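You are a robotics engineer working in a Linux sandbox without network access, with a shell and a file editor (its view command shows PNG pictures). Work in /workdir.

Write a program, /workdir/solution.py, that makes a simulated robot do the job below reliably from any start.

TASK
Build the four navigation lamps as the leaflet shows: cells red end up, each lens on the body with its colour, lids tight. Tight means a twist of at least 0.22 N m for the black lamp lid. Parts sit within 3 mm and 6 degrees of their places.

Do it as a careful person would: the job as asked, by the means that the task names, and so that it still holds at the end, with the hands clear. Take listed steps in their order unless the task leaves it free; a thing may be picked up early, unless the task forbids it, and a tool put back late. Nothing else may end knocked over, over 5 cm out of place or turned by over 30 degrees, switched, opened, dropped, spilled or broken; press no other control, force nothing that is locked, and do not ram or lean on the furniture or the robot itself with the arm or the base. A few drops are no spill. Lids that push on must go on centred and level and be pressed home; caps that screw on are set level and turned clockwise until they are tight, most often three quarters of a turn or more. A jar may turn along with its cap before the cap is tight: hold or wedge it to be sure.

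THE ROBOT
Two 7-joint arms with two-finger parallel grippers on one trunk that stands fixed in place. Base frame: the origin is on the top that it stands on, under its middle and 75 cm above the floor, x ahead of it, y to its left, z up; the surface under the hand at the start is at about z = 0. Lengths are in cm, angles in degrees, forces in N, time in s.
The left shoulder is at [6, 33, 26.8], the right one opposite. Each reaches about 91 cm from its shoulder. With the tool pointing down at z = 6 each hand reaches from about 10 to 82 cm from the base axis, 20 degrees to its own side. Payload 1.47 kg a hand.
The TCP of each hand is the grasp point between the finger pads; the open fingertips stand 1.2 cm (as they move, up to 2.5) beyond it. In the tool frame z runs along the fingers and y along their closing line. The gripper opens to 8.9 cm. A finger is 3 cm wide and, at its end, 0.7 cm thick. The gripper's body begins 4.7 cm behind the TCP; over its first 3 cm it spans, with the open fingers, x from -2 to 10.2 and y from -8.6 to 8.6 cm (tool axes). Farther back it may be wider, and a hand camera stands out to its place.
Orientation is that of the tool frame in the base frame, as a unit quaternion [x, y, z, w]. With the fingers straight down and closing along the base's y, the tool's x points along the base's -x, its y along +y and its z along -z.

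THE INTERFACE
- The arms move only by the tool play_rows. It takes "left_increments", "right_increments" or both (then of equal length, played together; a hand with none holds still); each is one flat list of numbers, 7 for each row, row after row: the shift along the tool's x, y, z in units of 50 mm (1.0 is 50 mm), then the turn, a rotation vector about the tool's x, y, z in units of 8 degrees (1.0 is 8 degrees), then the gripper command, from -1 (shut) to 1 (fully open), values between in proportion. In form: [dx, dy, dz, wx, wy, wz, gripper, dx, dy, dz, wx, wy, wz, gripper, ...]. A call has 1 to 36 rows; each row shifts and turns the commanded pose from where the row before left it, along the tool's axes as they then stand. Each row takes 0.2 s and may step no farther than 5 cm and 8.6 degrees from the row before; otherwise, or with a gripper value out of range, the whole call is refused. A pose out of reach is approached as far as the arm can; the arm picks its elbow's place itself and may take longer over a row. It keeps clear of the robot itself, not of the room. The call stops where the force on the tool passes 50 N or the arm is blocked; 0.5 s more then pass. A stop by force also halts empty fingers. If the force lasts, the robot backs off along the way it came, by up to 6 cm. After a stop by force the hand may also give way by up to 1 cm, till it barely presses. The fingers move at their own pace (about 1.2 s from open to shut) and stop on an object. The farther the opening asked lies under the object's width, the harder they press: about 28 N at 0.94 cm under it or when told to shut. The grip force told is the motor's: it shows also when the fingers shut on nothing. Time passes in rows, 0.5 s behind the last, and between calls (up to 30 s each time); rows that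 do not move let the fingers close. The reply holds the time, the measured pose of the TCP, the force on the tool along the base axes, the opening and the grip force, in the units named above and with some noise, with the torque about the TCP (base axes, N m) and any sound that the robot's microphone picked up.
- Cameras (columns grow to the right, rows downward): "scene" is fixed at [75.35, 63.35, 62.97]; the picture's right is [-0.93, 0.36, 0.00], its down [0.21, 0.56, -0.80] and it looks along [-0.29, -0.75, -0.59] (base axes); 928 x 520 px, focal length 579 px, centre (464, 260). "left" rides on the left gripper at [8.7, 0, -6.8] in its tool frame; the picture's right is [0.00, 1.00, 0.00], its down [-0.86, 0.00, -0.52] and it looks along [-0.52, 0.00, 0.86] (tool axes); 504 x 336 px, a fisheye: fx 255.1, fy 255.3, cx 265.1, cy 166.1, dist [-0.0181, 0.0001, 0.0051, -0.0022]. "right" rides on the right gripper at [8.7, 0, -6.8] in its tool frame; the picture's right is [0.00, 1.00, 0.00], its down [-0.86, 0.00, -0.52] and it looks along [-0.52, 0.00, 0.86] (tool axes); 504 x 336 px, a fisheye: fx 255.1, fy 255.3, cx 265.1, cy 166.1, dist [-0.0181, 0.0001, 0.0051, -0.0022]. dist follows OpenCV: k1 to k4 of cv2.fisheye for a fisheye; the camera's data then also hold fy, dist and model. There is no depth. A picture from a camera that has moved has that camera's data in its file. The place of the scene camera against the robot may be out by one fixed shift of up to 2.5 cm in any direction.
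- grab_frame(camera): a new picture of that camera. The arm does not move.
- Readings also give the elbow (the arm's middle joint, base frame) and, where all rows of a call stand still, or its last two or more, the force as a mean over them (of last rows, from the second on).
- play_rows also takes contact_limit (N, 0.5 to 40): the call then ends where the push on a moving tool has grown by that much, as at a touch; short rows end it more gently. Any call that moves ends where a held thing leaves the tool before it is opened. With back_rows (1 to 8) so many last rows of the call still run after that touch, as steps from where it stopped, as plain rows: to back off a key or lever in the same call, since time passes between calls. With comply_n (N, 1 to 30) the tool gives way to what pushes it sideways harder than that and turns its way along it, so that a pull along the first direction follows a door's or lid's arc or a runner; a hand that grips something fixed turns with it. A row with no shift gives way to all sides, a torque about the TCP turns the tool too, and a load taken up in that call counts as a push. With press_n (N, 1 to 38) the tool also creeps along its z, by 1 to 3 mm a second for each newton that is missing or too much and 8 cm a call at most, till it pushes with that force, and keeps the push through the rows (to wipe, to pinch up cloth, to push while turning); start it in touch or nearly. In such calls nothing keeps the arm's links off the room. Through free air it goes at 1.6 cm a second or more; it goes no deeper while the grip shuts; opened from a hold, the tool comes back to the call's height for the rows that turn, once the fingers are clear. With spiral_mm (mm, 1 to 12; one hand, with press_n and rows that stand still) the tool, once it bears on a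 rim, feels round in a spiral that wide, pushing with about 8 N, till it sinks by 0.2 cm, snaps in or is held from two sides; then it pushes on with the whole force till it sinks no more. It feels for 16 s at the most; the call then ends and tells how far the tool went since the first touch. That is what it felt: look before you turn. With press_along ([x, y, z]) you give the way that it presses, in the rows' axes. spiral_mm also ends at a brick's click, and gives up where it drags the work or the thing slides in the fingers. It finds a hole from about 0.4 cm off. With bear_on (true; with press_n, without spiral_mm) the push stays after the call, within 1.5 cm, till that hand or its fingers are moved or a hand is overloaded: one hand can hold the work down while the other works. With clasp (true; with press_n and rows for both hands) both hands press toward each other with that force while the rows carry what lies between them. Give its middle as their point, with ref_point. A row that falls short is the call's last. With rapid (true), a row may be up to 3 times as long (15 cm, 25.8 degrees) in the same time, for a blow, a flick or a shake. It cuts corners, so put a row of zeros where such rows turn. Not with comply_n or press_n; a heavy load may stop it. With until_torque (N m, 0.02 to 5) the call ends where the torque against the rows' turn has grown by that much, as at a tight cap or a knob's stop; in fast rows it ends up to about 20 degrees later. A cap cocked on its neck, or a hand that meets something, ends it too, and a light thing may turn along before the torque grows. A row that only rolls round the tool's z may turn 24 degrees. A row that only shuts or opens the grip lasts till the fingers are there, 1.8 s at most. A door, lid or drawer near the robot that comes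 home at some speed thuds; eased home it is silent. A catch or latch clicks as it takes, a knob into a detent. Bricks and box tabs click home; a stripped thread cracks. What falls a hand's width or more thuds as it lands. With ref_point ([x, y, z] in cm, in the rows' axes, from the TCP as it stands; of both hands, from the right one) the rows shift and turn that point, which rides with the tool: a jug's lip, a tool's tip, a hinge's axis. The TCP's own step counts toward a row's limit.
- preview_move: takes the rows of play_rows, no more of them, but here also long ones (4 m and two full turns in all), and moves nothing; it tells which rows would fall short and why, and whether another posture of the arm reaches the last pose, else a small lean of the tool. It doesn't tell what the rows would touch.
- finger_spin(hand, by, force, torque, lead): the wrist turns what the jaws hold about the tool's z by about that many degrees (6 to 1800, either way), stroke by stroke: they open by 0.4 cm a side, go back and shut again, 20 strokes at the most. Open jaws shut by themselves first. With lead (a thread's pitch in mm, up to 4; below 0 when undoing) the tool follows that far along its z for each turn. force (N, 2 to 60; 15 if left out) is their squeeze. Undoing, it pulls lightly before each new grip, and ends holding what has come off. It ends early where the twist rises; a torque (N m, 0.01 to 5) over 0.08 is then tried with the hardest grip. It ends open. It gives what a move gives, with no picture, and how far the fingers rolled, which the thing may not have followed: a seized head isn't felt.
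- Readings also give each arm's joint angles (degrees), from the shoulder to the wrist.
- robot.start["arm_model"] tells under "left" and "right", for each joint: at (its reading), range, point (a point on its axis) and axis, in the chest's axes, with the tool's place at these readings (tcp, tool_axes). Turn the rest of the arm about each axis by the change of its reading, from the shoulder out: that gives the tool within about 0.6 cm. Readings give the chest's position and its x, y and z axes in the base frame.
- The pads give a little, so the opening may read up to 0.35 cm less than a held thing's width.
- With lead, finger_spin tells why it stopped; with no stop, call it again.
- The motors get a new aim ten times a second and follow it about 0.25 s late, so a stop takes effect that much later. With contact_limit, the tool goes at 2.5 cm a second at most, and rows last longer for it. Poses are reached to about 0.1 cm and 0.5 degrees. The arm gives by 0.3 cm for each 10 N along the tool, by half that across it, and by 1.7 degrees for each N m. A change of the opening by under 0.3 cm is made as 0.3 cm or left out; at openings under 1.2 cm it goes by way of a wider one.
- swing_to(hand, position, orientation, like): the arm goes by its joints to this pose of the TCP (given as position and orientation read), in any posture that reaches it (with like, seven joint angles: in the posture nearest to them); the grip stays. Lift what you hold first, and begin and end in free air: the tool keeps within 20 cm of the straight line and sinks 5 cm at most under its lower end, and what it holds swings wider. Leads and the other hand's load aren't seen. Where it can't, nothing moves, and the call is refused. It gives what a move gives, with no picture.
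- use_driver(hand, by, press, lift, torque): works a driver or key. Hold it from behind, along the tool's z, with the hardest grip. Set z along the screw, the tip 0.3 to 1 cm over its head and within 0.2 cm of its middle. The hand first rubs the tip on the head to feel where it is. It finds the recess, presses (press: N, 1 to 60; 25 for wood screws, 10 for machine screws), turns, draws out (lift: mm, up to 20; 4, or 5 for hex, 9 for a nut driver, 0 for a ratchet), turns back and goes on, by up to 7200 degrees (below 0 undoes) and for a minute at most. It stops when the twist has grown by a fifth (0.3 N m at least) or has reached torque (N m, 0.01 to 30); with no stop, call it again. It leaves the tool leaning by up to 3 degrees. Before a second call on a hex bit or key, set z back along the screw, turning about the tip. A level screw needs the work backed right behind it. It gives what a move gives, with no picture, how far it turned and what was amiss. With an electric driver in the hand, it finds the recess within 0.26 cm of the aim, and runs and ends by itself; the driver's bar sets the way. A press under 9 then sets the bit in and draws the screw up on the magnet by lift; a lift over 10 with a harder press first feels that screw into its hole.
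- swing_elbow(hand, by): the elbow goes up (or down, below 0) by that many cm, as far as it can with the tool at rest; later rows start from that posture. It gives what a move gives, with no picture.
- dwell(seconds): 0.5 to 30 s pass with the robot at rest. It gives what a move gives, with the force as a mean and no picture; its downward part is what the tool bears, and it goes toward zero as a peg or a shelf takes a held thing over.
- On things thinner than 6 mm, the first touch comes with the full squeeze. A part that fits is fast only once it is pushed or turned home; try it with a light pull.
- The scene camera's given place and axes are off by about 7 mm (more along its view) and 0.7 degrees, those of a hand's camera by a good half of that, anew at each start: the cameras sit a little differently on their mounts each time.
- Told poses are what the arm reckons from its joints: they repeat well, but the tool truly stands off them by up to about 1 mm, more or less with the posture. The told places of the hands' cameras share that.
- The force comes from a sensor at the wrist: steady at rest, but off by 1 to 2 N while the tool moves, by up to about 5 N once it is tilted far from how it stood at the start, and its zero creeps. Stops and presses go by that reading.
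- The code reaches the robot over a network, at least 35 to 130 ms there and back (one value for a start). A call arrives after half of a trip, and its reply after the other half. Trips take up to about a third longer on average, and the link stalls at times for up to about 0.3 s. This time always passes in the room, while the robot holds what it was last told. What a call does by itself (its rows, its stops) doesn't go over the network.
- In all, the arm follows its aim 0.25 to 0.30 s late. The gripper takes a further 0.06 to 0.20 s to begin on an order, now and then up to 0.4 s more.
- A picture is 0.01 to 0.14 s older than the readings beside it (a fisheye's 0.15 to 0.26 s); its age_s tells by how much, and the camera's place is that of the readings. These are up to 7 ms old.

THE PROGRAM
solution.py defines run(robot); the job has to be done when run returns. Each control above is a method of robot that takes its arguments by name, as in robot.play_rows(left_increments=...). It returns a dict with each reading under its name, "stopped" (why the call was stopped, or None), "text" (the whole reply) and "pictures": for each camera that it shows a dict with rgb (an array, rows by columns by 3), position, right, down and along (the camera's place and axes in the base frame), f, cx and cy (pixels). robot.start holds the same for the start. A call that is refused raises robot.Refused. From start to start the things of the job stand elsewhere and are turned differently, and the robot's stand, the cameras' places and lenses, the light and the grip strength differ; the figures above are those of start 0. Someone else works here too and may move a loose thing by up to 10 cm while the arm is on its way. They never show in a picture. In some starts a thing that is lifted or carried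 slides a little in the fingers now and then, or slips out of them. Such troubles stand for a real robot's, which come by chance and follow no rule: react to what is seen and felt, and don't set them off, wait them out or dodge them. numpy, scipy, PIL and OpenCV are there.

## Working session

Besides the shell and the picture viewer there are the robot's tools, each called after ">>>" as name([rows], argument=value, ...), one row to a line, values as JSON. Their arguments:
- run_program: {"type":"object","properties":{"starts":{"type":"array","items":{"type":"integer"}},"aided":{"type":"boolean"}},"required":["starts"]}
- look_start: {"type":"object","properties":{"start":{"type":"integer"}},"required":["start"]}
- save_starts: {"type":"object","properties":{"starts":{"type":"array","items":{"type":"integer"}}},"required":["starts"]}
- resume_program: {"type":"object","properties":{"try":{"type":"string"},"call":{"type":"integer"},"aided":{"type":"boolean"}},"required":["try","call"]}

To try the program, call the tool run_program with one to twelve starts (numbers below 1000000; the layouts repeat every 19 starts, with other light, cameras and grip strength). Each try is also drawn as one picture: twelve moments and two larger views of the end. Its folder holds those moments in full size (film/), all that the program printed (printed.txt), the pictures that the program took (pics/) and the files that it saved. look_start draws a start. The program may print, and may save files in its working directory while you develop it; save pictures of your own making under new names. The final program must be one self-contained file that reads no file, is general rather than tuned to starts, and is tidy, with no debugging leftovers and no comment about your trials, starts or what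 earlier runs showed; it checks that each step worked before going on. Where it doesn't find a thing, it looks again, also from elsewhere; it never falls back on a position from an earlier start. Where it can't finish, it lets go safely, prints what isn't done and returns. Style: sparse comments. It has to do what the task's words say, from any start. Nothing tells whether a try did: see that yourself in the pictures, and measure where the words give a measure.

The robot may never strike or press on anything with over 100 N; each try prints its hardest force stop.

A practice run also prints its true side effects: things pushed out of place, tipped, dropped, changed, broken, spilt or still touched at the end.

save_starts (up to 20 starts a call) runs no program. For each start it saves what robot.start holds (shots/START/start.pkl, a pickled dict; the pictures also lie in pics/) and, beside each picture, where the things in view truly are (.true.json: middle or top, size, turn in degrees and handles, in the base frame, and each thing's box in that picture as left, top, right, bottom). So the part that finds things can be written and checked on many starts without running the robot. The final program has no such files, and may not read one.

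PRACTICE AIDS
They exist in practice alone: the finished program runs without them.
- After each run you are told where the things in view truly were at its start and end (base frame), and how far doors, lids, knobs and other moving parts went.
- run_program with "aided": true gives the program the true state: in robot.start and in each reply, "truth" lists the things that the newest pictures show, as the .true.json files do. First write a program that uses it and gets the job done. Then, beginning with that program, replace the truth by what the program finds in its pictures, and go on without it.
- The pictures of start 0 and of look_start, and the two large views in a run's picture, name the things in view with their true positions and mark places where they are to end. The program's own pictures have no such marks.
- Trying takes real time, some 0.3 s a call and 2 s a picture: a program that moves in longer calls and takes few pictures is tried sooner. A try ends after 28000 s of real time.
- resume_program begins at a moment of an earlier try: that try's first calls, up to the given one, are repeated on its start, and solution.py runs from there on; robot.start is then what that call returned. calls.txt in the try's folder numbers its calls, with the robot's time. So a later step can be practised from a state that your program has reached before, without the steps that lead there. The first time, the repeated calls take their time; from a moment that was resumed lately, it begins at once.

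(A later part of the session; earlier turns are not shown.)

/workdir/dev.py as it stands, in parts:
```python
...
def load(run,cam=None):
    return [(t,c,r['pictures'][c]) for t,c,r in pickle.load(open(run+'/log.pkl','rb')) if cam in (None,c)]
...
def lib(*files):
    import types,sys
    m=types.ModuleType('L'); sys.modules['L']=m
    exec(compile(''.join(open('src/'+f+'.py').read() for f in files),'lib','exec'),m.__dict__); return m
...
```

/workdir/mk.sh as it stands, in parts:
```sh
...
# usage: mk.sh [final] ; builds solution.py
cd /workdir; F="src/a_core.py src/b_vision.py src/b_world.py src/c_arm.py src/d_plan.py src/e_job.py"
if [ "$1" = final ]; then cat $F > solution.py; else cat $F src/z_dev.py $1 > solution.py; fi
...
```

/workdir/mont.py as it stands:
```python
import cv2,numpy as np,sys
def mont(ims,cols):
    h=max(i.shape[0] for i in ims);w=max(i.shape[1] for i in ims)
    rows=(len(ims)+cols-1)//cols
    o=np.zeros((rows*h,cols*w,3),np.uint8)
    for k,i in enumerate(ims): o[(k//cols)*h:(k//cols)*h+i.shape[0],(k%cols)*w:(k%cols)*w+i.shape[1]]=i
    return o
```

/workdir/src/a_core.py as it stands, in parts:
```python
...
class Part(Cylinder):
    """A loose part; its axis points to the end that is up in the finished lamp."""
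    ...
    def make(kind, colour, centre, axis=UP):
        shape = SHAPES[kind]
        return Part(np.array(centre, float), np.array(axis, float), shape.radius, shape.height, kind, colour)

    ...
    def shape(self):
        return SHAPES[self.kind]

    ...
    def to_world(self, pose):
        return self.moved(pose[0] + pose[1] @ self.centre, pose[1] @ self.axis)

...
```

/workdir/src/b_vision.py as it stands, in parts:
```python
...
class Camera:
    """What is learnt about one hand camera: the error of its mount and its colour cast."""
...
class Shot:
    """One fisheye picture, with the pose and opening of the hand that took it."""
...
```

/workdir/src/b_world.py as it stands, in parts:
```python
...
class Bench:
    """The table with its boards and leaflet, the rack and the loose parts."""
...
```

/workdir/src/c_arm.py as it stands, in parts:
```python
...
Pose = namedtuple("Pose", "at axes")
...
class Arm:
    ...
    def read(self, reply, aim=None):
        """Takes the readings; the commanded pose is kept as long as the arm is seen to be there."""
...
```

```bash
cd /workdir && awk '/>fill \(\(lens 0 0/{f=1} /fill \(\(lens 2 0/{f=0} f' runs/014_start1/notes.txt | cut -c1-260; cat dev.py
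```

```text
>fill ((lens 0 0))
 >take ((right red lens[34.37, 28.84, 2.4]/[0.011, -0.001, 1.0] P[34.4, 28.62, 4.52] y-90 l12 6.96))
  #311 r t428 P[34.31, 28.76, 14.99] y-158 l0 err [-0.06 -0.08 -0.11] w 6.88 F [-0.1  0.5 -0.6] el42  
  #312 shot90
  #313 r t432 P[34.38, 28.55, 9.94] y-90 l12 err [-0.02 -0.07 -0.06] w 6.88 F [ 0.   0.4 -0.7] el44  
  #314 shot91
  >refine (red lens[34.37, 28.84, 2.4]/[0.011, -0.001, 1.0] (shot90 shot91))
   fit red lens[34.33, 28.84, 2.34]/[0.002, -0.001, 1.0] 0.82
   fit red lens[34.34, 28.84, 2.34]/[0.0, -0.0, 1.0] 0.82
  <refine red lens[34.34, 28.84, 2.34]/[0.0, -0.0, 1.0]
  #315 r t433 P[34.25, 28.61, 8.06] y-90 l12 err [-0.09 -0.01 -0.09] w 6.88 F [-0.3  0.6 -1. ] el43  
  #316 r t435 P[34.28, 28.49, 4.39] y-90 l12 err [-0.06 -0.13 -0.06] w 6.88 F [-0.1  0.2 -0.5] el42  
  #317 shot92
  >refine (red lens[34.34, 28.84, 2.34]/[0.0, -0.0, 1.0] (shot90 shot91 shot92))
   fit red lens[34.36, 28.83, 2.36]/[0.005, -0.0, 1.0] 0.78
   fit red lens[34.36, 28.83, 2.36]/[0.0, 0.0, 1.0] 0.78
  <refine red lens[34.36, 28.83, 2.36]/[0.0, 0.0, 1.0]
  #318 r t437 P[34.29, 28.49, 4.4] y-90 l12 err [-0.05 -0.13 -0.05] w 5.13 F [-0.1  0.3 -0.2] el42  
  #319 r t438 P[34.25, 28.51, 6.91] y-90 l12 err [-0.09 -0.11 -0.04] w 5.13 F [-0.2  0.2 -0.9] el43  
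 <take True
 >insert (right (lens 0 0))
  #321 r t439 P[34.31, 28.47, 6.88] y-90 l12 err [-0.03 -0.15 -0.07] w 5.13 F [-0.7  0.3 -0.8] el44  
  #322 r t443 P[62.81, -3.18, 17.06] y-134 l11 err [ 0.03 -0.02  0.12] w 5.13 F [-0.2  0.1 -0.5] el50  
  #323 shot93
  >check_hold (right shot93)
   fit red lens[-0.06, -0.01, 2.13]/[0.198, 0.001, -0.98] 0.43
   fit red lens[-0.09, -0.01, 2.19]/[0.194, 0.004, -0.981] 0.50
   fit red lens[-0.02, -0.02, 2.35]/[0.259, -0.002, -0.966] 0.52
  <check_hold False
  rack [57.59  2.84  0.04] 94.08 0.88
  #324 r t444 P[62.69, -3.08, 17.17] y-135 l11 err [-0.06 -0.03  0.17] w 5.13 F [-0.1  0.2 -0.7] el50  
  >push_home (right P[62.75, -3.05, 9.64] y-135 l11)
   #325 r t446 P[62.75, -3.06, 10.89] y-135 l11 err [-0.   -0.01  0.15] w 5.13 F [-0.4  0.4 -0.6] el49  
   #326 r t447 P[62.73, -3.06, 10.04] y-135 l11 err [-0.02 -0.01  0.6 ] w 5.13 F [-0.4  0.5  0. ] el48 stopped in row 4 (right hand): the force on the tool changed by as much as was asked; the commanded pose now lies on the row's line, as far along as the tool
  <push_home 0.40
  >feel_home (right P[62.75, -3.05, 9.64] y-135 l11)
   #327 r t464 P[62.8, -3.25, 10.01] y-133 l13 err None w 5.13 F [ 3.2 13.4  2.6] el49  ['the right tool went since the first touch: [0.02, -0.2, -0.02]']
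  <feel_home 0.37
  #328 r t466 P[62.85, -4.2, 16.44] y-134 l11 err [ 0.05 -0.95 -0.61] w 5.13 F [-0.2  0.5 -0.5] el50  
  #330 r t468 P[62.69, -3.02, 17.02] y-150 l12 err [-0.   -0.05  0.02] w 5.13 F [-0.3  0.4 -0.9] el50  
  #331 shot94
  >check_hold (right shot94)
   fit red lens[-0.07, -0.0, 2.15]/[0.207, 0.002, -0.978] 0.44
   fit red lens[-0.26, 0.03, 2.45]/[0.204, 0.005, -0.979] 0.83
   fit red lens[-0.26, 0.03, 2.45]/[0.204, 0.004, -0.979] 0.83
  <check_hold True
  rack [57.58  2.68  0.05] 93.75 0.88
  #333 r t469 P[62.68, -3.15, 17.33] y-150 l12 err [-0.04 -0.08 -0.02] w 5.13 F [-0.6  0.3 -0.4] el50  
  #334 shot95
  >check_hold (right shot95)
   fit red lens[-0.25, 0.05, 2.43]/[0.204, 0.005, -0.979] 0.83
   fit red lens[-0.25, 0.05, 2.42]/[0.205, 0.006, -0.979] 0.82
   fit red lens[-0.2, 0.05, 2.4]/[0.237, 0.005, -0.971] 0.63
  <check_hold False
  rack [57.58  2.7   0.08] 93.72 0.88
  #335 r t470 P[62.68, -3.14, 17.33] y-150 l12 err [-0.04 -0.1   0.  ] w 5.13 F [-0.5  0.3 -0.4] el50  
  >push_home (right P[62.72, -3.04, 10.01] y-150 l12)
   #336 r t472 P[62.68, -3.08, 11.11] y-150 l12 err [-0.04 -0.04  0.  ] w 5.13 F [-0.1  0.1 -0.5] el49  
   #337 r t473 P[62.73, -3.05, 9.98] y-150 l12 err [-0.03 -0.05  0.17] w 5.13 F [0.  0.3 0.1] el48 stopped in row 4 (right hand): the force on the tool changed by as much as was asked; the commanded pose now lies on the row's line, as far along as the tool got
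  <push_home -0.03
  #338 r t474 P[62.73, -3.05, 9.98] y-150 l12 err [0. 0. 0.] w 6.42 F [-0.1  0.2 -0.3] el48  
  #339 r t476 P[62.71, -3.03, 13.99] y-150 l12 err [-0.02  0.02  0.01] w 6.42 F [-0.4  0.3 -0.1] el50  
  >confirm (right (lens 0 0) red lens[62.97, -2.96, 7.55]/[0.001, -0.006, 1.0])
   #340 shot96
   rack [57.57  2.67  0.05] 93.70 0.98
   fit red lens[62.95, -2.96, 7.52]/[0.0, -0.002, 1.0] 0.88
   checked ([-0.0, 0.03, -0.04] 0.09 0.88 (1.00 1))
import numpy as np, cv2, pickle
from scipy.spatial.transform import Rotation as Rot
from mont import mont
class V:
    def __init__(s,pic,cal=np.zeros(6)):
        s.rgb=pic['rgb']; s.p0=np.array(pic['position'],float)
        R=np.c_[pic['right'],pic['down'],pic['along']]; u,_,vt=np.linalg.svd(R); s.R0=u@vt
        s.f=np.array([pic['f'],pic.get('fy',pic['f'])]); s.c=np.array([pic['cx'],pic['cy']]); s.k=pic.get('dist'); s.set(cal)
    def set(s,cal):
        s.p=s.p0+s.R0@cal[:3]; s.R=s.R0@Rot.from_rotvec(cal[3:6]).as_matrix()
    def proj(s,P):
        q=(P-s.p)@s.R
        if s.k is None: return q[...,:2]/q[...,2:]*s.f+s.c
        r=np.hypot(q[...,0],q[...,1])+1e-12; t=np.arctan2(r,q[...,2]); t2=t*t; k=s.k
        d=t*(1+t2*(k[0]+t2*(k[1]+t2*(k[2]+t2*k[3]))))
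        return q[...,:2]*(d/r)[...,None]*s.f+s.c
    def ortho(s,x0,x1,y0,y1,z,res=20):
        X,Y=np.meshgrid(np.arange(x0,x1,1/res),np.arange(y0,y1,1/res),indexing='ij')
        uv=s.proj(np.stack([X,Y,np.full_like(X,z)],-1)).astype(np.float32)
        return cv2.remap(s.rgb,uv[...,0],uv[...,1],cv2.INTER_CUBIC)
def load(run,cam=None):
    return [(t,c,r['pictures'][c]) for t,c,r in pickle.load(open(run+'/log.pkl','rb')) if cam in (None,c)]
from scipy.optimize import least_squares
from scipy.ndimage import gaussian_filter1d
def samp(img,uv):
    sh=uv.shape[:-1]; uv=uv.reshape(-1,1,2).astype(np.float32)
    from scipy.ndimage import map_coordinates
    return map_coordinates(img,[uv[:,0,1],uv[:,0,0]],order=1,mode='nearest').reshape(sh)
def edge(v,img,P,T,O,reach,sign):
    uv=v.proj(P); t=v.proj(P+.01*T)-uv; n=np.c_[t[:,1],-t[:,0]]; n/=np.linalg.norm(n,axis=1)[:,None]+1e-12
    n*=np.sign(((v.proj(P+.01*O)-uv)*n).sum(1))[:,None]
    s=np.arange(-reach-2,reach+2.01,.25)
    pr=samp(img,uv[:,None]+s[None,:,None]*n[:,None]); g=gaussian_filter1d(pr,2.5,axis=1,order=1)*4
    g=np.abs(g) if sign==0 else g*sign
    k=8+np.argmax(g[:,8:-8],1); i=np.arange(len(k))
    a,b,c=g[i,k-1],g[i,k],g[i,k+1]; ok=(b>a)&(b>c)
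    d=s[k]+.25*np.clip(.5*(a-c)/(a-2*b+c-1e-9),-1,1)
    ok&=(uv[:,0]>30)&(uv[:,0]<498)&(uv[:,1]>4)&(uv[:,1]<210)
    return uv+d[:,None]*n,n,b*ok
def circ(c,r,n=24):
    a=np.arange(n)*2*np.pi/n; o=np.c_[np.cos(a),np.sin(a),0*a]
    return c+r*o,np.c_[-o[:,1],o[:,0],0*a],o
def lib(*files):
    import types,sys
    m=types.ModuleType('L'); sys.modules['L']=m
    exec(compile(''.join(open('src/'+f+'.py').read() for f in files),'lib','exec'),m.__dict__); return m
def shots_from(L,run,cam,camera,tags=None,w=8.9):
    Rc=np.c_[[0,1,0],[-.8562,0,-.5168],[-.5168,0,.8562]]; o=[]
    for t,c,p in load(run,cam):
        if tags is None or t in tags:
            v=V(p); R=v.R0@Rc.T; s=L.Shot(p,camera,(v.p0-R@[8.65,0,-6.75],R),w); s.tag=t; o.append(s)
    return o
def survey(L,run):
    log=pickle.load(open(run+'/log.pkl','rb')); cams={'left':L.Camera(),'right':L.Camera()}; out={'left':[],'right':[]}
    for e in log:
        s=L.Shot(e['pic'],cams[e['side']],e['pose'],e['w']); s.tag=e['tag']; s.truth=e.get('truth'); out[e['side']].append(s)
    return out
def draw(L,s,parts=(),scale=1,col=(0,255,255)):
    im=cv2.resize(np.ascontiguousarray(s.raw[...,::-1]).astype(np.uint8),None,fx=scale,fy=scale,interpolation=cv2.INTER_CUBIC)
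    for p in parts:
        ln=L.outline(p,s.eye)
        for u,v in (s.project(ln[0])+.5)*scale-.5:
            if 0<=u<im.shape[1] and 0<=v<im.shape[0]: im[int(round(v))%im.shape[0],int(round(u))%im.shape[1]]=col
    return im
def calibrated(L,run):
    S=survey(L,run); racks={}
    for side,sh in S.items():
        r=L.Rack(); r.search([s for s in sh if s.tag=='survey']); R=[s for s in sh if s.tag=='rack']
        r.balance(R); r.fit(R+[sh[5]],(8,6,4,3,2,1.5,1.5),True); r.read_colours(R); racks[side]=r
    return S,racks
def crop(L,s,p,parts=None,size=4.2,out=250):
    c=s.project(p.centre); h=size*s.focal[0]/np.linalg.norm(p.centre-s.eye); k=out/(2*h)
    M=np.array([[k,0,out/2-k*c[0]],[0,k,out/2-k*c[1]]])
    im=cv2.warpAffine(np.ascontiguousarray(s.raw[...,::-1]).astype(np.uint8),M,(out,out),flags=cv2.INTER_CUBIC)
    im=(255*(im/255.)**.75).astype(np.uint8)
    for q in ([p] if parts is None else parts):
        for u in s.project(L.outline(q,s.eye)[0]):
            u=M@np.r_[u,1]; cv2.circle(im,(int(u[0]*8),int(u[1]*8)),6,(255,0,255) if q.colour!='red' else (0,255,0),-1,cv2.LINE_AA,3)
    return im
def cached(L,run):
    S=survey(L,run); c=pickle.load(open(run+'/cal.pkl','rb')); racks={}
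    for k in S:
        C=S[k][0].camera; r=racks[k]=L.Rack(); C.shift,C.twist,C.gains,r.origin,r.yaw,r.colours=c[k]
    return S,racks
```

```bash
cd /workdir && cat >> dev.py <<'E'
def full():
    return lib('a_core','b_vision','b_world','c_arm','d_plan','e_job')
class Run:
    def __init__(s,L,run):
        s.L,s.run=L,run if '/' in run else 'runs/'+run; s.log=pickle.load(open(s.run+'/log.pkl','rb'))
    def shot(s,n):
        L,e=s.L,s.log[n]; pic=dict(e['pic']); pic['rgb']=cv2.imread('%s/pics/%03d_%s.png'%(s.run,pic['rgb'],e['side']))[...,::-1]
        c=L.Camera(); c.shift,c.twist,c.gains=e['cam']; sh=L.Shot(pic,c,L.Pose(*e['pose']),e['w']); sh.e=e; sh.n=n
        sh.held=e['held'] and L.Part.make(*e['held']); sh.load=sh.held and sh.held.to_world(sh.pose); return sh
    def bench(s,n):
        L,e=s.L,s.log[n]; b=L.Bench([]); r=b.rack; r.origin,r.yaw,r.colours,r.filled=e['rack']; r.filled=dict(r.filled)
        b.parts=[L.Part.make(*p) for p in e['parts']]; b.ground=np.load(s.run+'/ground.npy'); return b
    def img(s,n):
        return np.ascontiguousarray(s.shot(n).raw[...,::-1]).astype(np.uint8)
def tile(ims,cols,name='/tmp/t.png'):
    h=max(i.shape[0] for i in ims); w=max(i.shape[1] for i in ims); rows=(len(ims)+cols-1)//cols; o=np.zeros((rows*h,cols*w,3),np.uint8)
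    for k,i in enumerate(ims): o[k//cols*h:k//cols*h+i.shape[0],k%cols*w:k%cols*w+i.shape[1]]=i
    cv2.imwrite(name,o)
def label(im,t):
    cv2.putText(im,str(t),(4,14),0,.5,(0,255,255),1,cv2.LINE_AA); return im
E
cat > sh.py <<'E'
import sys; from dev import *
L=full(); R=Run(L,sys.argv[1]); ns=[int(a) for a in sys.argv[2:]]
tile([label(R.img(n),n) for n in ns],2 if len(ns)<5 else 3)
E
python sh.py 014_start1 89 93 94 96; ls runs/014_start1/pics | head -3
```

```text
000_left.json
000_left.png
000_right.json[ WARN:0@0.275] global loadsave.cpp:275 findDecoder imread_('runs/014_start1/pics/309_right.png'): can't open/read file: check file path/integrity
Traceback (most recent call last):
  File "/workdir/sh.py", line 3, in <module>
    tile([label(R.img(n),n) for n in ns],2 if len(ns)<5 else 3)
                ~~~~~^^^
  File "/workdir/dev.py", line 98, in img
    return np.ascontiguousarray(s.shot(n).raw[...,::-1]).astype(np.uint8)
                                ~~~~~~^^^
  File "/workdir/dev.py", line 91, in shot
    L,e=s.L,s.log[n]; pic=dict(e['pic']); pic['rgb']=cv2.imread('%s/pics/%03d_%s.png'%(s.run,pic['rgb'],e['side']))[...,::-1]
                                                     ~~~~~~~~~~~~~~~~~~~~~~~~~~~~~~~~~~~~~~~~~~~~~~~~~~~~~~~~~~~~~~^^^^^^^^^^
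TypeError: 'NoneType' object is not subscriptable
```

View /tmp/t.png

```text
The path /tmp/t.png does not exist. Please provide a valid path.
```

```bash
cd /workdir && ls runs/014_start1/pics | grep png | sed -n '1,12p;85,100p' | paste -sd' '; sed -n 1,12p runs/014_start1/calls.txt | cut -c1-120; wc -l runs/014_start1/calls.txt; du -sh runs/014_start1; df -h /workdir | tail -1
```

```text
000_left.png 000_right.png 000_scene.png 005_right.png 007_right.png 011_right.png 013_right.png 016_right.png 018_right.png 021_right.png 023_right.png 026_right.png 313_right.png 316_right.png 321_right.png 328_right.png 331_right.png 333_right.png 336_right.png 342_right.png 348_right.png 351_right.png 353_right.png 356_right.png 363_right.png 372_right.png 375_right.png 381_right.png
1 6.0 s play_rows
2 12.0 s play_rows
3 12.0 s grab_frame
4 15.0 s play_rows
5 15.1 s grab_frame
6 16.3 s swing_elbow
7 21.5 s play_rows
8 21.5 s grab_frame
9 24.7 s play_rows
10 24.7 s grab_frame
11 28.3 s play_rows
12 28.4 s grab_frame
536 runs/014_start1/calls.txt
41M	runs/014_start1
/dev/vda        252G  2.1G   80G   3% /
```

```bash
cd /workdir && grep -c preview runs/014_start1/calls.txt; grep -c grab runs/014_start1/calls.txt; ls runs/014_start1/pics | grep -c png; grep -m5 "shot" runs/014_start1/notes.txt; tail -3 runs/014_start1/notes.txt | cut -c1-100; python - <<'E'
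import re
s=open('dev.py').read()
s=s.replace("cv2.imread('%s/pics/%03d_%s.png'%(s.run,pic['rgb'],e['side']))","cv2.imread(sorted(__import__('glob').glob(s.run+'/pics/*.png'),key=lambda f:int(f.split('/')[-1].split('_')[0]))[-len(s.log):][n])")
open('dev.py','w').write(s)
E
python sh.py 014_start1 89 93 94 96
```

```text
48
132
135
 #3 shot0
 #5 shot1
 #8 shot2
 #10 shot3
 #12 shot4
   fit lid[52.2, 8.35, 10.44]/[0.009, -0.002, 1.0] 0.98
   checked ([0.02, 0.01, 0.08] 0.52 0.98 (0.95 1))
#536 l t859 P[40.08, 42.93, 25.97] y-164 l0 err [ 0.08 -0.07 -0.03] w 6.65 F [ 0.1  0.  -0.1] el56  
```

View /tmp/t.png

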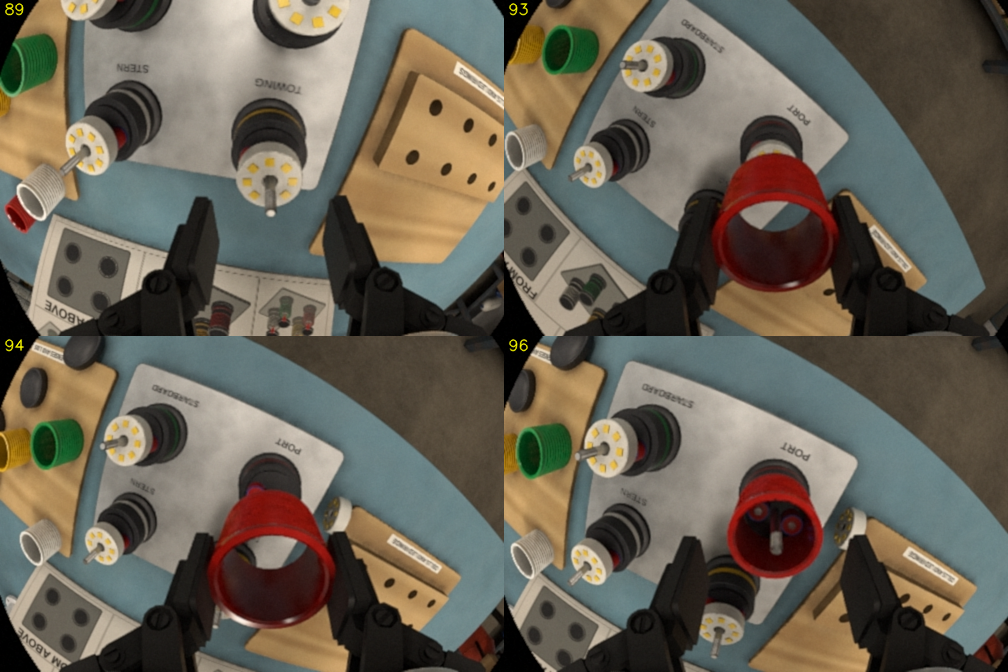

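```bash
cd /workdir && for s in 0 1 2; do echo == $s; grep -A4 ">check_hold" runs/014_start$s/notes.txt | grep -v "^--" | sed 's/ *fit [a-z ]*//; s/>check_hold (//; s/ *<check_hold//; s/, /,/g' | paste -d' ' - - - - - | tr -s ' '; done
```

```text
== 0
 right shot25) [-0.04,0.03,3.95]/[-0.002,-0.002,-1.0] 0.71 [0.11,0.03,3.76]/[0.021,-0.006,-1.0] 0.80 [0.07,0.03,3.81]/[0.015,-0.005,-1.0] 0.80 False
 right shot30) [0.15,0.04,3.99]/[0.005,-0.002,-1.0] 0.66 [0.29,0.04,3.82]/[0.03,-0.011,-1.0] 0.72 [0.27,0.05,3.84]/[0.028,-0.01,-1.0] 0.72 False
 right shot39) [-0.01,-0.01,3.9]/[-0.004,-0.001,-1.0] 0.76 [0.11,-0.02,3.74]/[0.019,-0.003,-1.0] 0.78 [0.09,-0.02,3.77]/[0.016,-0.003,-1.0] 0.78 False
 right shot44) [0.19,0.02,3.81]/[0.003,-0.001,-1.0] 0.67 [0.35,0.02,3.6]/[0.037,-0.009,-0.999] 0.71 [0.34,0.02,3.62]/[0.035,-0.009,-0.999] 0.68 False
 right shot49) [-0.08,0.04,4.05]/[0.006,-0.002,-1.0] 0.76 [-0.0,0.04,3.96]/[0.02,-0.009,-1.0] 0.84 [-0.03,0.04,3.99]/[0.018,-0.009,-1.0] 0.84 False
 right shot54) [0.0,0.0,3.92]/[0.005,0.001,-1.0] 0.79 [0.03,-0.0,3.89]/[0.013,0.005,-1.0] 0.84 [0.0,-0.0,3.92]/[0.009,0.005,-1.0] 0.84 False
 right shot59) [-0.17,0.05,3.97]/[-0.001,-0.003,-1.0] 0.51 [-0.09,0.06,3.85]/[0.02,-0.02,-1.0] 0.67 [-0.11,0.06,3.88]/[0.016,-0.02,-1.0] 0.67 True
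 right shot60) [-0.09,0.07,3.85]/[0.022,-0.021,-1.0] 0.74 [-0.06,0.07,3.82]/[0.031,-0.024,-0.999] 0.76 [-0.08,0.07,3.85]/[0.028,-0.024,-0.999] 0.77 False
 right shot65) [0.13,0.0,4.05]/[0.007,0.003,-1.0] 0.61 [0.24,0.0,3.91]/[0.029,0.013,-0.999] 0.75 [0.2,0.0,3.95]/[0.025,0.013,-1.0] 0.77 True
 right shot66) [0.2,-0.02,3.95]/[0.026,0.013,-1.0] 0.78 [0.19,-0.02,3.97]/[0.027,0.016,-1.0] 0.78 [0.15,-0.02,4.03]/[0.023,0.016,-1.0] 0.74 False
 right shot76) [0.03,0.02,2.14]/[0.007,0.0,-1.0] 0.69 [-0.04,0.03,2.19]/[0.026,0.001,-1.0] 0.77 [-0.05,0.03,2.2]/[0.028,0.001,-1.0] 0.77 False
 right shot81) [0.02,0.03,2.15]/[0.007,-0.0,-1.0] 0.76 [-0.11,0.04,2.27]/[0.033,-0.002,-0.999] 0.80 [-0.13,0.04,2.28]/[0.036,-0.003,-0.999] 0.82 False
 right shot94) [0.53,0.04,2.26]/[-0.206,0.0,-0.979] 0.67 [0.49,0.04,2.28]/[-0.191,0.002,-0.982] 0.72 [0.35,0.02,2.69]/[-0.293,0.006,-0.956] 0.52 False
 right shot99) [-1.1,-0.03,2.48]/[0.409,0.0,-0.913] 0.72 [-1.05,-0.04,2.43]/[0.415,-0.0,-0.91] 0.76 [-1.05,-0.04,2.44]/[0.415,0.0,-0.91] 0.76 False
 right shot104) [0.11,0.04,2.18]/[0.006,0.001,-1.0] 0.85 [0.16,0.04,2.14]/[0.005,0.003,-1.0] 0.89 [0.35,0.04,2.08]/[0.123,0.004,-0.992] 0.51 False
 right shot109) [0.05,0.01,2.05]/[0.007,0.001,-1.0] 0.87 [0.06,0.01,2.05]/[0.007,0.003,-1.0] 0.88 [0.19,0.02,2.02]/[0.105,0.008,-0.994] 0.62 False
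 right shot114) [0.04,0.02,2.07]/[0.001,0.0,-1.0] 0.82 [0.07,0.02,2.05]/[-0.0,0.001,-1.0] 0.84 [0.07,0.02,2.07]/[-0.005,0.001,-1.0] 0.72 False
 right shot119) [0.06,0.06,2.13]/[0.004,-0.002,-1.0] 0.87 [0.05,0.06,2.13]/[0.006,-0.003,-1.0] 0.87 [0.11,0.06,2.13]/[0.064,-0.002,-0.998] 0.67 False
 right shot124) [0.02,0.0,1.79]/[-0.007,-0.001,-1.0] 0.44 [-0.13,0.04,1.92]/[0.005,-0.003,-1.0] 0.85 [-0.14,0.04,1.92]/[0.006,-0.003,-1.0] 0.85 True
 right shot125) [-0.12,0.05,1.94]/[0.005,-0.003,-1.0] 0.83 [-0.11,0.05,1.94]/[0.003,-0.002,-1.0] 0.81 [-0.12,0.05,1.95]/[0.004,-0.002,-1.0] 0.81 False
 left shot130) [-0.1,0.02,1.84]/[0.009,-0.0,-1.0] 0.52 [-0.05,0.01,1.83]/[0.037,-0.002,-0.999] 0.75 [-0.05,0.01,1.83]/[0.039,-0.002,-0.999] 0.75 True
 left shot131) [-0.06,0.0,1.83]/[0.037,-0.002,-0.999] 0.74 [-0.09,0.0,1.86]/[0.04,-0.002,-0.999] 0.78 [0.06,0.01,1.96]/[0.153,-0.002,-0.988] 0.54 False
 left shot136) [0.11,0.01,1.89]/[0.002,0.0,-1.0] 0.69 [0.15,0.0,1.87]/[0.013,0.001,-1.0] 0.72 [0.14,0.0,1.88]/[0.015,0.001,-1.0] 0.70 False
 left shot141) [0.01,0.03,1.76]/[0.004,-0.0,-1.0] 0.46 [0.03,0.03,1.78]/[0.041,0.0,-0.999] 0.76 [0.02,0.03,1.81]/[0.055,-0.001,-0.998] 0.76 True
 left shot142) [0.05,0.01,1.82]/[0.039,0.0,-0.999] 0.69 [0.05,0.01,1.83]/[0.037,0.003,-0.999] 0.73 [0.04,0.01,1.83]/[0.039,0.002,-0.999] 0.73 False
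== 1
 left shot25) [0.13,-0.04,3.83]/[0.001,0.002,-1.0] 0.75 [0.29,-0.05,3.63]/[0.03,0.007,-1.0] 0.86 [0.27,-0.05,3.65]/[0.027,0.007,-1.0] 0.84 False
 right shot30) [0.1,0.01,3.82]/[-0.002,0.0,-1.0] 0.67 [0.28,0.0,3.69]/[-0.022,0.005,-1.0] 0.75 [0.26,0.0,3.71]/[-0.024,0.005,-1.0] 0.75 False
 left shot34) [-0.0,0.0,3.96]/[-0.003,-0.002,-1.0] 0.67 [0.13,0.0,3.77]/[0.02,-0.012,-1.0] 0.74 [0.1,0.0,3.8]/[0.016,-0.012,-1.0] 0.72 False
 right shot39) [-0.05,-0.05,4.11]/[0.005,0.002,-1.0] 0.81 [0.01,-0.05,4.02]/[0.016,0.007,-1.0] 0.83 [0.04,-0.06,4.4]/[0.122,-0.004,-0.993] 0.58 False
 right shot44) [-0.02,-0.02,4.06]/[0.004,-0.003,-1.0] 0.54 [0.06,-0.01,3.93]/[0.024,-0.022,-0.999] 0.80 [0.35,0.0,4.23]/[0.222,-0.018,-0.975] 0.63 True
 right shot45) [0.08,0.02,3.94]/[0.023,-0.023,-0.999] 0.78 [0.12,0.02,3.9]/[0.023,-0.025,-0.999] 0.78 [0.15,0.02,4.25]/[0.126,-0.033,-0.991] 0.57 False
 right shot50) [-0.12,-0.07,3.99]/[0.005,0.003,-1.0] 0.58 [0.01,-0.08,3.76]/[0.025,0.015,-1.0] 0.80 [0.03,-0.08,4.27]/[0.16,0.011,-0.987] 0.49 True
 right shot51) [0.02,-0.08,3.77]/[0.025,0.017,-1.0] 0.78 [0.05,-0.08,3.73]/[0.028,0.018,-0.999] 0.78 [0.09,-0.08,4.06]/[0.131,0.016,-0.991] 0.54 False
 right shot56) [-0.01,-0.02,3.66]/[0.0,0.001,-1.0] 0.64 [0.15,-0.07,3.45]/[0.025,0.02,-0.999] 0.72 [0.13,-0.07,3.47]/[0.023,0.02,-1.0] 0.70 False
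 right shot61) [0.06,-0.04,3.96]/[-0.003,0.0,-1.0] 0.77 [0.11,-0.04,3.88]/[0.009,0.0,-1.0] 0.80 [0.09,-0.04,3.91]/[0.006,0.0,-1.0] 0.80 False
 right shot66) [0.03,-0.04,3.86]/[-0.003,0.001,-1.0] 0.77 [0.14,-0.04,3.72]/[0.013,0.002,-1.0] 0.84 [0.16,-0.05,4.1]/[0.118,-0.006,-0.993] 0.60 False
 right shot71) [0.56,0.01,2.19]/[-0.212,-0.001,-0.977] 0.31 [0.63,0.08,2.21]/[-0.204,0.001,-0.979] 0.75 [0.62,0.08,2.21]/[-0.204,0.001,-0.979] 0.75 True
 right shot72) [0.61,0.07,2.18]/[-0.203,0.0,-0.979] 0.73 [0.63,0.07,2.16]/[-0.203,0.0,-0.979] 0.74 [0.62,0.07,2.16]/[-0.203,0.0,-0.979] 0.74 False
 right shot77) [-0.0,0.01,2.03]/[-0.002,0.0,-1.0] 0.64 [-0.12,0.02,2.15]/[0.013,-0.0,-1.0] 0.78 [-0.12,0.02,2.16]/[0.013,0.0,-1.0] 0.80 True
 right shot78) [-0.12,0.02,2.15]/[0.014,-0.0,-1.0] 0.76 [-0.12,0.03,2.15]/[0.016,-0.002,-1.0] 0.76 [-0.12,0.03,2.15]/[0.017,-0.002,-1.0] 0.76 False
 right shot83) [-0.03,0.02,2.05]/[-0.004,0.0,-1.0] 0.65 [-0.15,0.03,2.16]/[0.017,0.0,-1.0] 0.74 [-0.15,0.03,2.17]/[0.018,0.0,-1.0] 0.73 False
 right shot88) [-0.07,0.05,2.23]/[0.008,-0.001,-1.0] 0.75 [-0.09,0.05,2.24]/[0.021,-0.005,-1.0] 0.75 [-0.1,0.05,2.25]/[0.022,-0.005,-1.0] 0.75 False
 right shot93) [-0.06,-0.01,2.13]/[0.198,0.001,-0.98] 0.43 [-0.09,-0.01,2.19]/[0.194,0.004,-0.981] 0.50 [-0.02,-0.02,2.35]/[0.259,-0.002,-0.966] 0.52 False
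 right shot94) [-0.07,-0.0,2.15]/[0.207,0.002,-0.978] 0.44 [-0.26,0.03,2.45]/[0.204,0.005,-0.979] 0.83 [-0.26,0.03,2.45]/[0.204,0.004,-0.979] 0.83 True
 right shot95) [-0.25,0.05,2.43]/[0.204,0.005,-0.979] 0.83 [-0.25,0.05,2.42]/[0.205,0.006,-0.979] 0.82 [-0.2,0.05,2.4]/[0.237,0.005,-0.971] 0.63 False
 left shot100) [0.06,-0.0,2.02]/[-0.004,0.0,-1.0] 0.86 [0.06,-0.0,2.02]/[-0.002,0.001,-1.0] 0.86 [0.38,-0.02,1.9]/[0.168,-0.008,-0.986] 0.54 False
 left shot105) [0.03,-0.02,2.19]/[0.0,-0.002,-1.0] 0.83 [0.04,-0.02,2.17]/[0.003,-0.005,-1.0] 0.89 [0.11,-0.02,2.17]/[0.058,-0.006,-0.998] 0.77 False
 left shot110) [0.14,-0.02,2.24]/[-0.002,-0.001,-1.0] 0.84 [0.14,-0.02,2.24]/[-0.002,-0.001,-1.0] 0.84 [0.07,0.0,2.23]/[-0.061,0.013,-0.998] 0.62 False
 left shot115) [0.11,0.02,1.88]/[0.003,-0.001,-1.0] 0.80 [0.01,0.03,2.0]/[0.034,-0.004,-0.999] 0.83 [0.0,0.04,2.01]/[0.036,-0.004,-0.999] 0.81 False
 left shot120) [-0.06,0.01,1.82]/[-0.002,0.0,-1.0] 0.78 [-0.13,-0.0,1.9]/[0.013,-0.001,-1.0] 0.78 [-0.13,-0.0,1.91]/[0.015,-0.001,-1.0] 0.76 False
 left shot125) [0.05,-0.02,1.75]/[0.0,-0.0,-1.0] 0.74 [-0.04,-0.02,1.84]/[0.023,-0.001,-1.0] 0.78 [-0.05,-0.02,1.85]/[0.025,-0.001,-1.0] 0.81 False
 left shot130) [-0.0,0.02,1.79]/[-0.001,-0.001,-1.0] 0.69 [-0.03,0.01,1.83]/[0.009,-0.005,-1.0] 0.69 [-0.04,0.01,1.83]/[0.011,-0.005,-1.0] 0.69 False
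== 2
 right shot25) [-0.01,-0.04,3.74]/[0.001,0.002,-1.0] 0.77 [0.11,-0.04,3.58]/[0.021,0.004,-1.0] 0.84 [0.07,-0.04,3.63]/[0.016,0.004,-1.0] 0.81 False
 right shot30) [0.14,-0.03,3.89]/[-0.002,-0.003,-1.0] 0.61 [0.4,-0.04,3.53]/[0.03,-0.013,-0.999] 0.78 [0.51,-0.02,3.92]/[0.175,-0.007,-0.985] 0.53 True
 right shot31) [0.42,-0.07,3.55]/[0.03,-0.014,-0.999] 0.81 [0.49,-0.07,3.47]/[0.034,-0.016,-0.999] 0.81 [0.72,-0.07,3.87]/[0.229,-0.02,-0.973] 0.56 False
 right shot36) [0.12,-0.04,4.01]/[0.0,-0.0,-1.0] 0.70 [0.2,-0.04,3.92]/[0.014,-0.001,-1.0] 0.78 [0.23,-0.04,4.29]/[0.126,-0.006,-0.992] 0.50 False
 right shot41) [0.11,-0.08,4.02]/[0.002,-0.002,-1.0] 0.69 [0.23,-0.08,3.92]/[0.001,-0.008,-1.0] 0.80 [0.12,-0.06,4.48]/[0.099,-0.001,-0.995] 0.48 False
 right shot46) [0.14,0.0,3.96]/[-0.004,-0.004,-1.0] 0.67 [0.32,-0.0,3.74]/[0.019,-0.019,-1.0] 0.88 [0.35,0.01,4.16]/[0.139,-0.014,-0.99] 0.51 True
 right shot47) [0.32,-0.02,3.74]/[0.019,-0.019,-1.0] 0.83 [0.34,-0.02,3.78]/[-0.008,-0.021,-1.0] 0.77 [0.38,-0.02,4.12]/[0.106,-0.022,-0.994] 0.53 False
 right shot52) [0.06,-0.06,3.85]/[0.0,0.0,-1.0] 0.51 [0.22,-0.1,3.62]/[0.026,0.011,-1.0] 0.77 [0.17,-0.09,4.24]/[0.166,0.008,-0.986] 0.50 True
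 right shot53) [0.23,-0.08,3.63]/[0.026,0.013,-1.0] 0.77 [0.32,-0.09,3.52]/[0.033,0.016,-0.999] 0.76 [0.48,-0.1,3.65]/[0.139,0.01,-0.99] 0.61 False
 right shot58) [0.08,-0.07,3.99]/[-0.002,0.0,-1.0] 0.51 [0.21,-0.12,3.81]/[0.016,0.02,-1.0] 0.90 [0.13,-0.12,4.31]/[0.112,0.016,-0.994] 0.58 True
 right shot59) [0.21,-0.14,3.82]/[0.017,0.022,-1.0] 0.84 [0.25,-0.14,3.77]/[0.022,0.024,-0.999] 0.85 [0.4,-0.14,4.23]/[0.202,0.026,-0.979] 0.48 False
 right shot64) [-0.0,-0.06,3.94]/[-0.003,0.0,-1.0] 0.56 [0.17,-0.11,3.77]/[-0.013,0.021,-1.0] 0.78 [0.12,-0.11,4.48]/[0.169,0.019,-0.985] 0.46 True
 right shot65) [0.18,-0.12,3.79]/[-0.012,0.023,-1.0] 0.78 [0.25,-0.13,3.73]/[-0.012,0.027,-1.0] 0.82 [0.24,-0.14,4.17]/[0.167,0.017,-0.986] 0.61 False
 right shot70) [-0.04,0.01,2.1]/[-0.0,0.0,-1.0] 0.74 [-0.14,0.02,2.19]/[0.02,-0.0,-1.0] 0.81 [-0.15,0.02,2.2]/[0.02,-0.0,-1.0] 0.81 False
 right shot75) [-0.04,-0.04,2.07]/[0.003,0.0,-1.0] 0.66 [-0.1,-0.03,2.14]/[0.019,-0.0,-1.0] 0.71 [-0.1,-0.03,2.13]/[0.02,0.0,-1.0] 0.70 False
 right shot80) [0.0,-0.02,1.94]/[0.006,0.0,-1.0] 0.72 [-0.07,-0.02,2.02]/[0.019,0.002,-1.0] 0.76 [-0.08,-0.02,2.03]/[0.02,0.002,-1.0] 0.76 False
 right shot85) [0.33,-0.01,2.17]/[-0.211,0.001,-0.977] 0.56 [0.2,-0.01,2.36]/[-0.211,0.001,-0.978] 0.68 [0.11,0.01,2.73]/[-0.355,0.007,-0.935] 0.56 True
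 right shot86) [0.19,-0.02,2.36]/[-0.213,0.001,-0.977] 0.71 [0.12,-0.02,2.45]/[-0.215,0.003,-0.977] 0.73 [0.07,0.0,2.72]/[-0.345,0.003,-0.939] 0.59 False
 right shot91) [-0.13,-0.04,2.15]/[0.211,-0.001,-0.977] 0.88 [-0.14,-0.04,2.16]/[0.213,-0.002,-0.977] 0.88 [0.08,-0.03,2.01]/[0.289,0.0,-0.957] 0.54 False
 right shot96) [0.09,-0.04,2.1]/[0.0,-0.002,-1.0] 0.82 [0.07,-0.03,2.12]/[0.002,-0.006,-1.0] 0.84 [0.29,-0.01,2.02]/[0.118,0.009,-0.993] 0.56 False
 left shot101) [0.03,0.06,2.05]/[0.002,-0.003,-1.0] 0.86 [0.04,0.06,2.04]/[0.002,-0.005,-1.0] 0.84 [0.19,0.04,1.98]/[0.089,-0.014,-0.996] 0.55 False
 left shot106) [-0.07,0.03,2.34]/[-0.001,-0.002,-1.0] 0.76 [-0.09,0.03,2.37]/[-0.002,-0.003,-1.0] 0.78 [-0.18,0.02,2.41]/[-0.072,-0.006,-0.997] 0.51 False
 left shot111) [0.05,0.01,1.76]/[0.008,0.001,-1.0] 0.40 [-0.15,-0.03,1.91]/[0.019,0.001,-1.0] 0.67 [-0.19,-0.02,1.95]/[0.028,0.003,-1.0] 0.71 True
 left shot112) [-0.18,-0.03,1.95]/[0.029,0.003,-1.0] 0.73 [-0.13,-0.03,1.88]/[0.018,0.003,-1.0] 0.77 [-0.04,-0.02,2.04]/[0.152,0.002,-0.988] 0.56 False
 left shot117) [0.02,-0.03,1.78]/[-0.001,0.001,-1.0] 0.69 [-0.07,-0.04,1.88]/[0.022,0.004,-1.0] 0.75 [-0.07,-0.05,1.89]/[0.024,0.003,-1.0] 0.75 False
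 left shot122) [-0.1,-0.04,1.71]/[0.003,0.001,-1.0] 0.67 [-0.16,-0.05,1.77]/[0.026,0.003,-1.0] 0.70 [-0.16,-0.05,1.77]/[0.026,0.003,-1.0] 0.70 False
 left shot127) [-0.0,-0.0,1.73]/[-0.002,0.0,-1.0] 0.78 [-0.06,-0.0,1.81]/[0.023,0.002,-1.0] 0.81 [-0.07,-0.0,1.81]/[0.024,0.002,-1.0] 0.81 False
```

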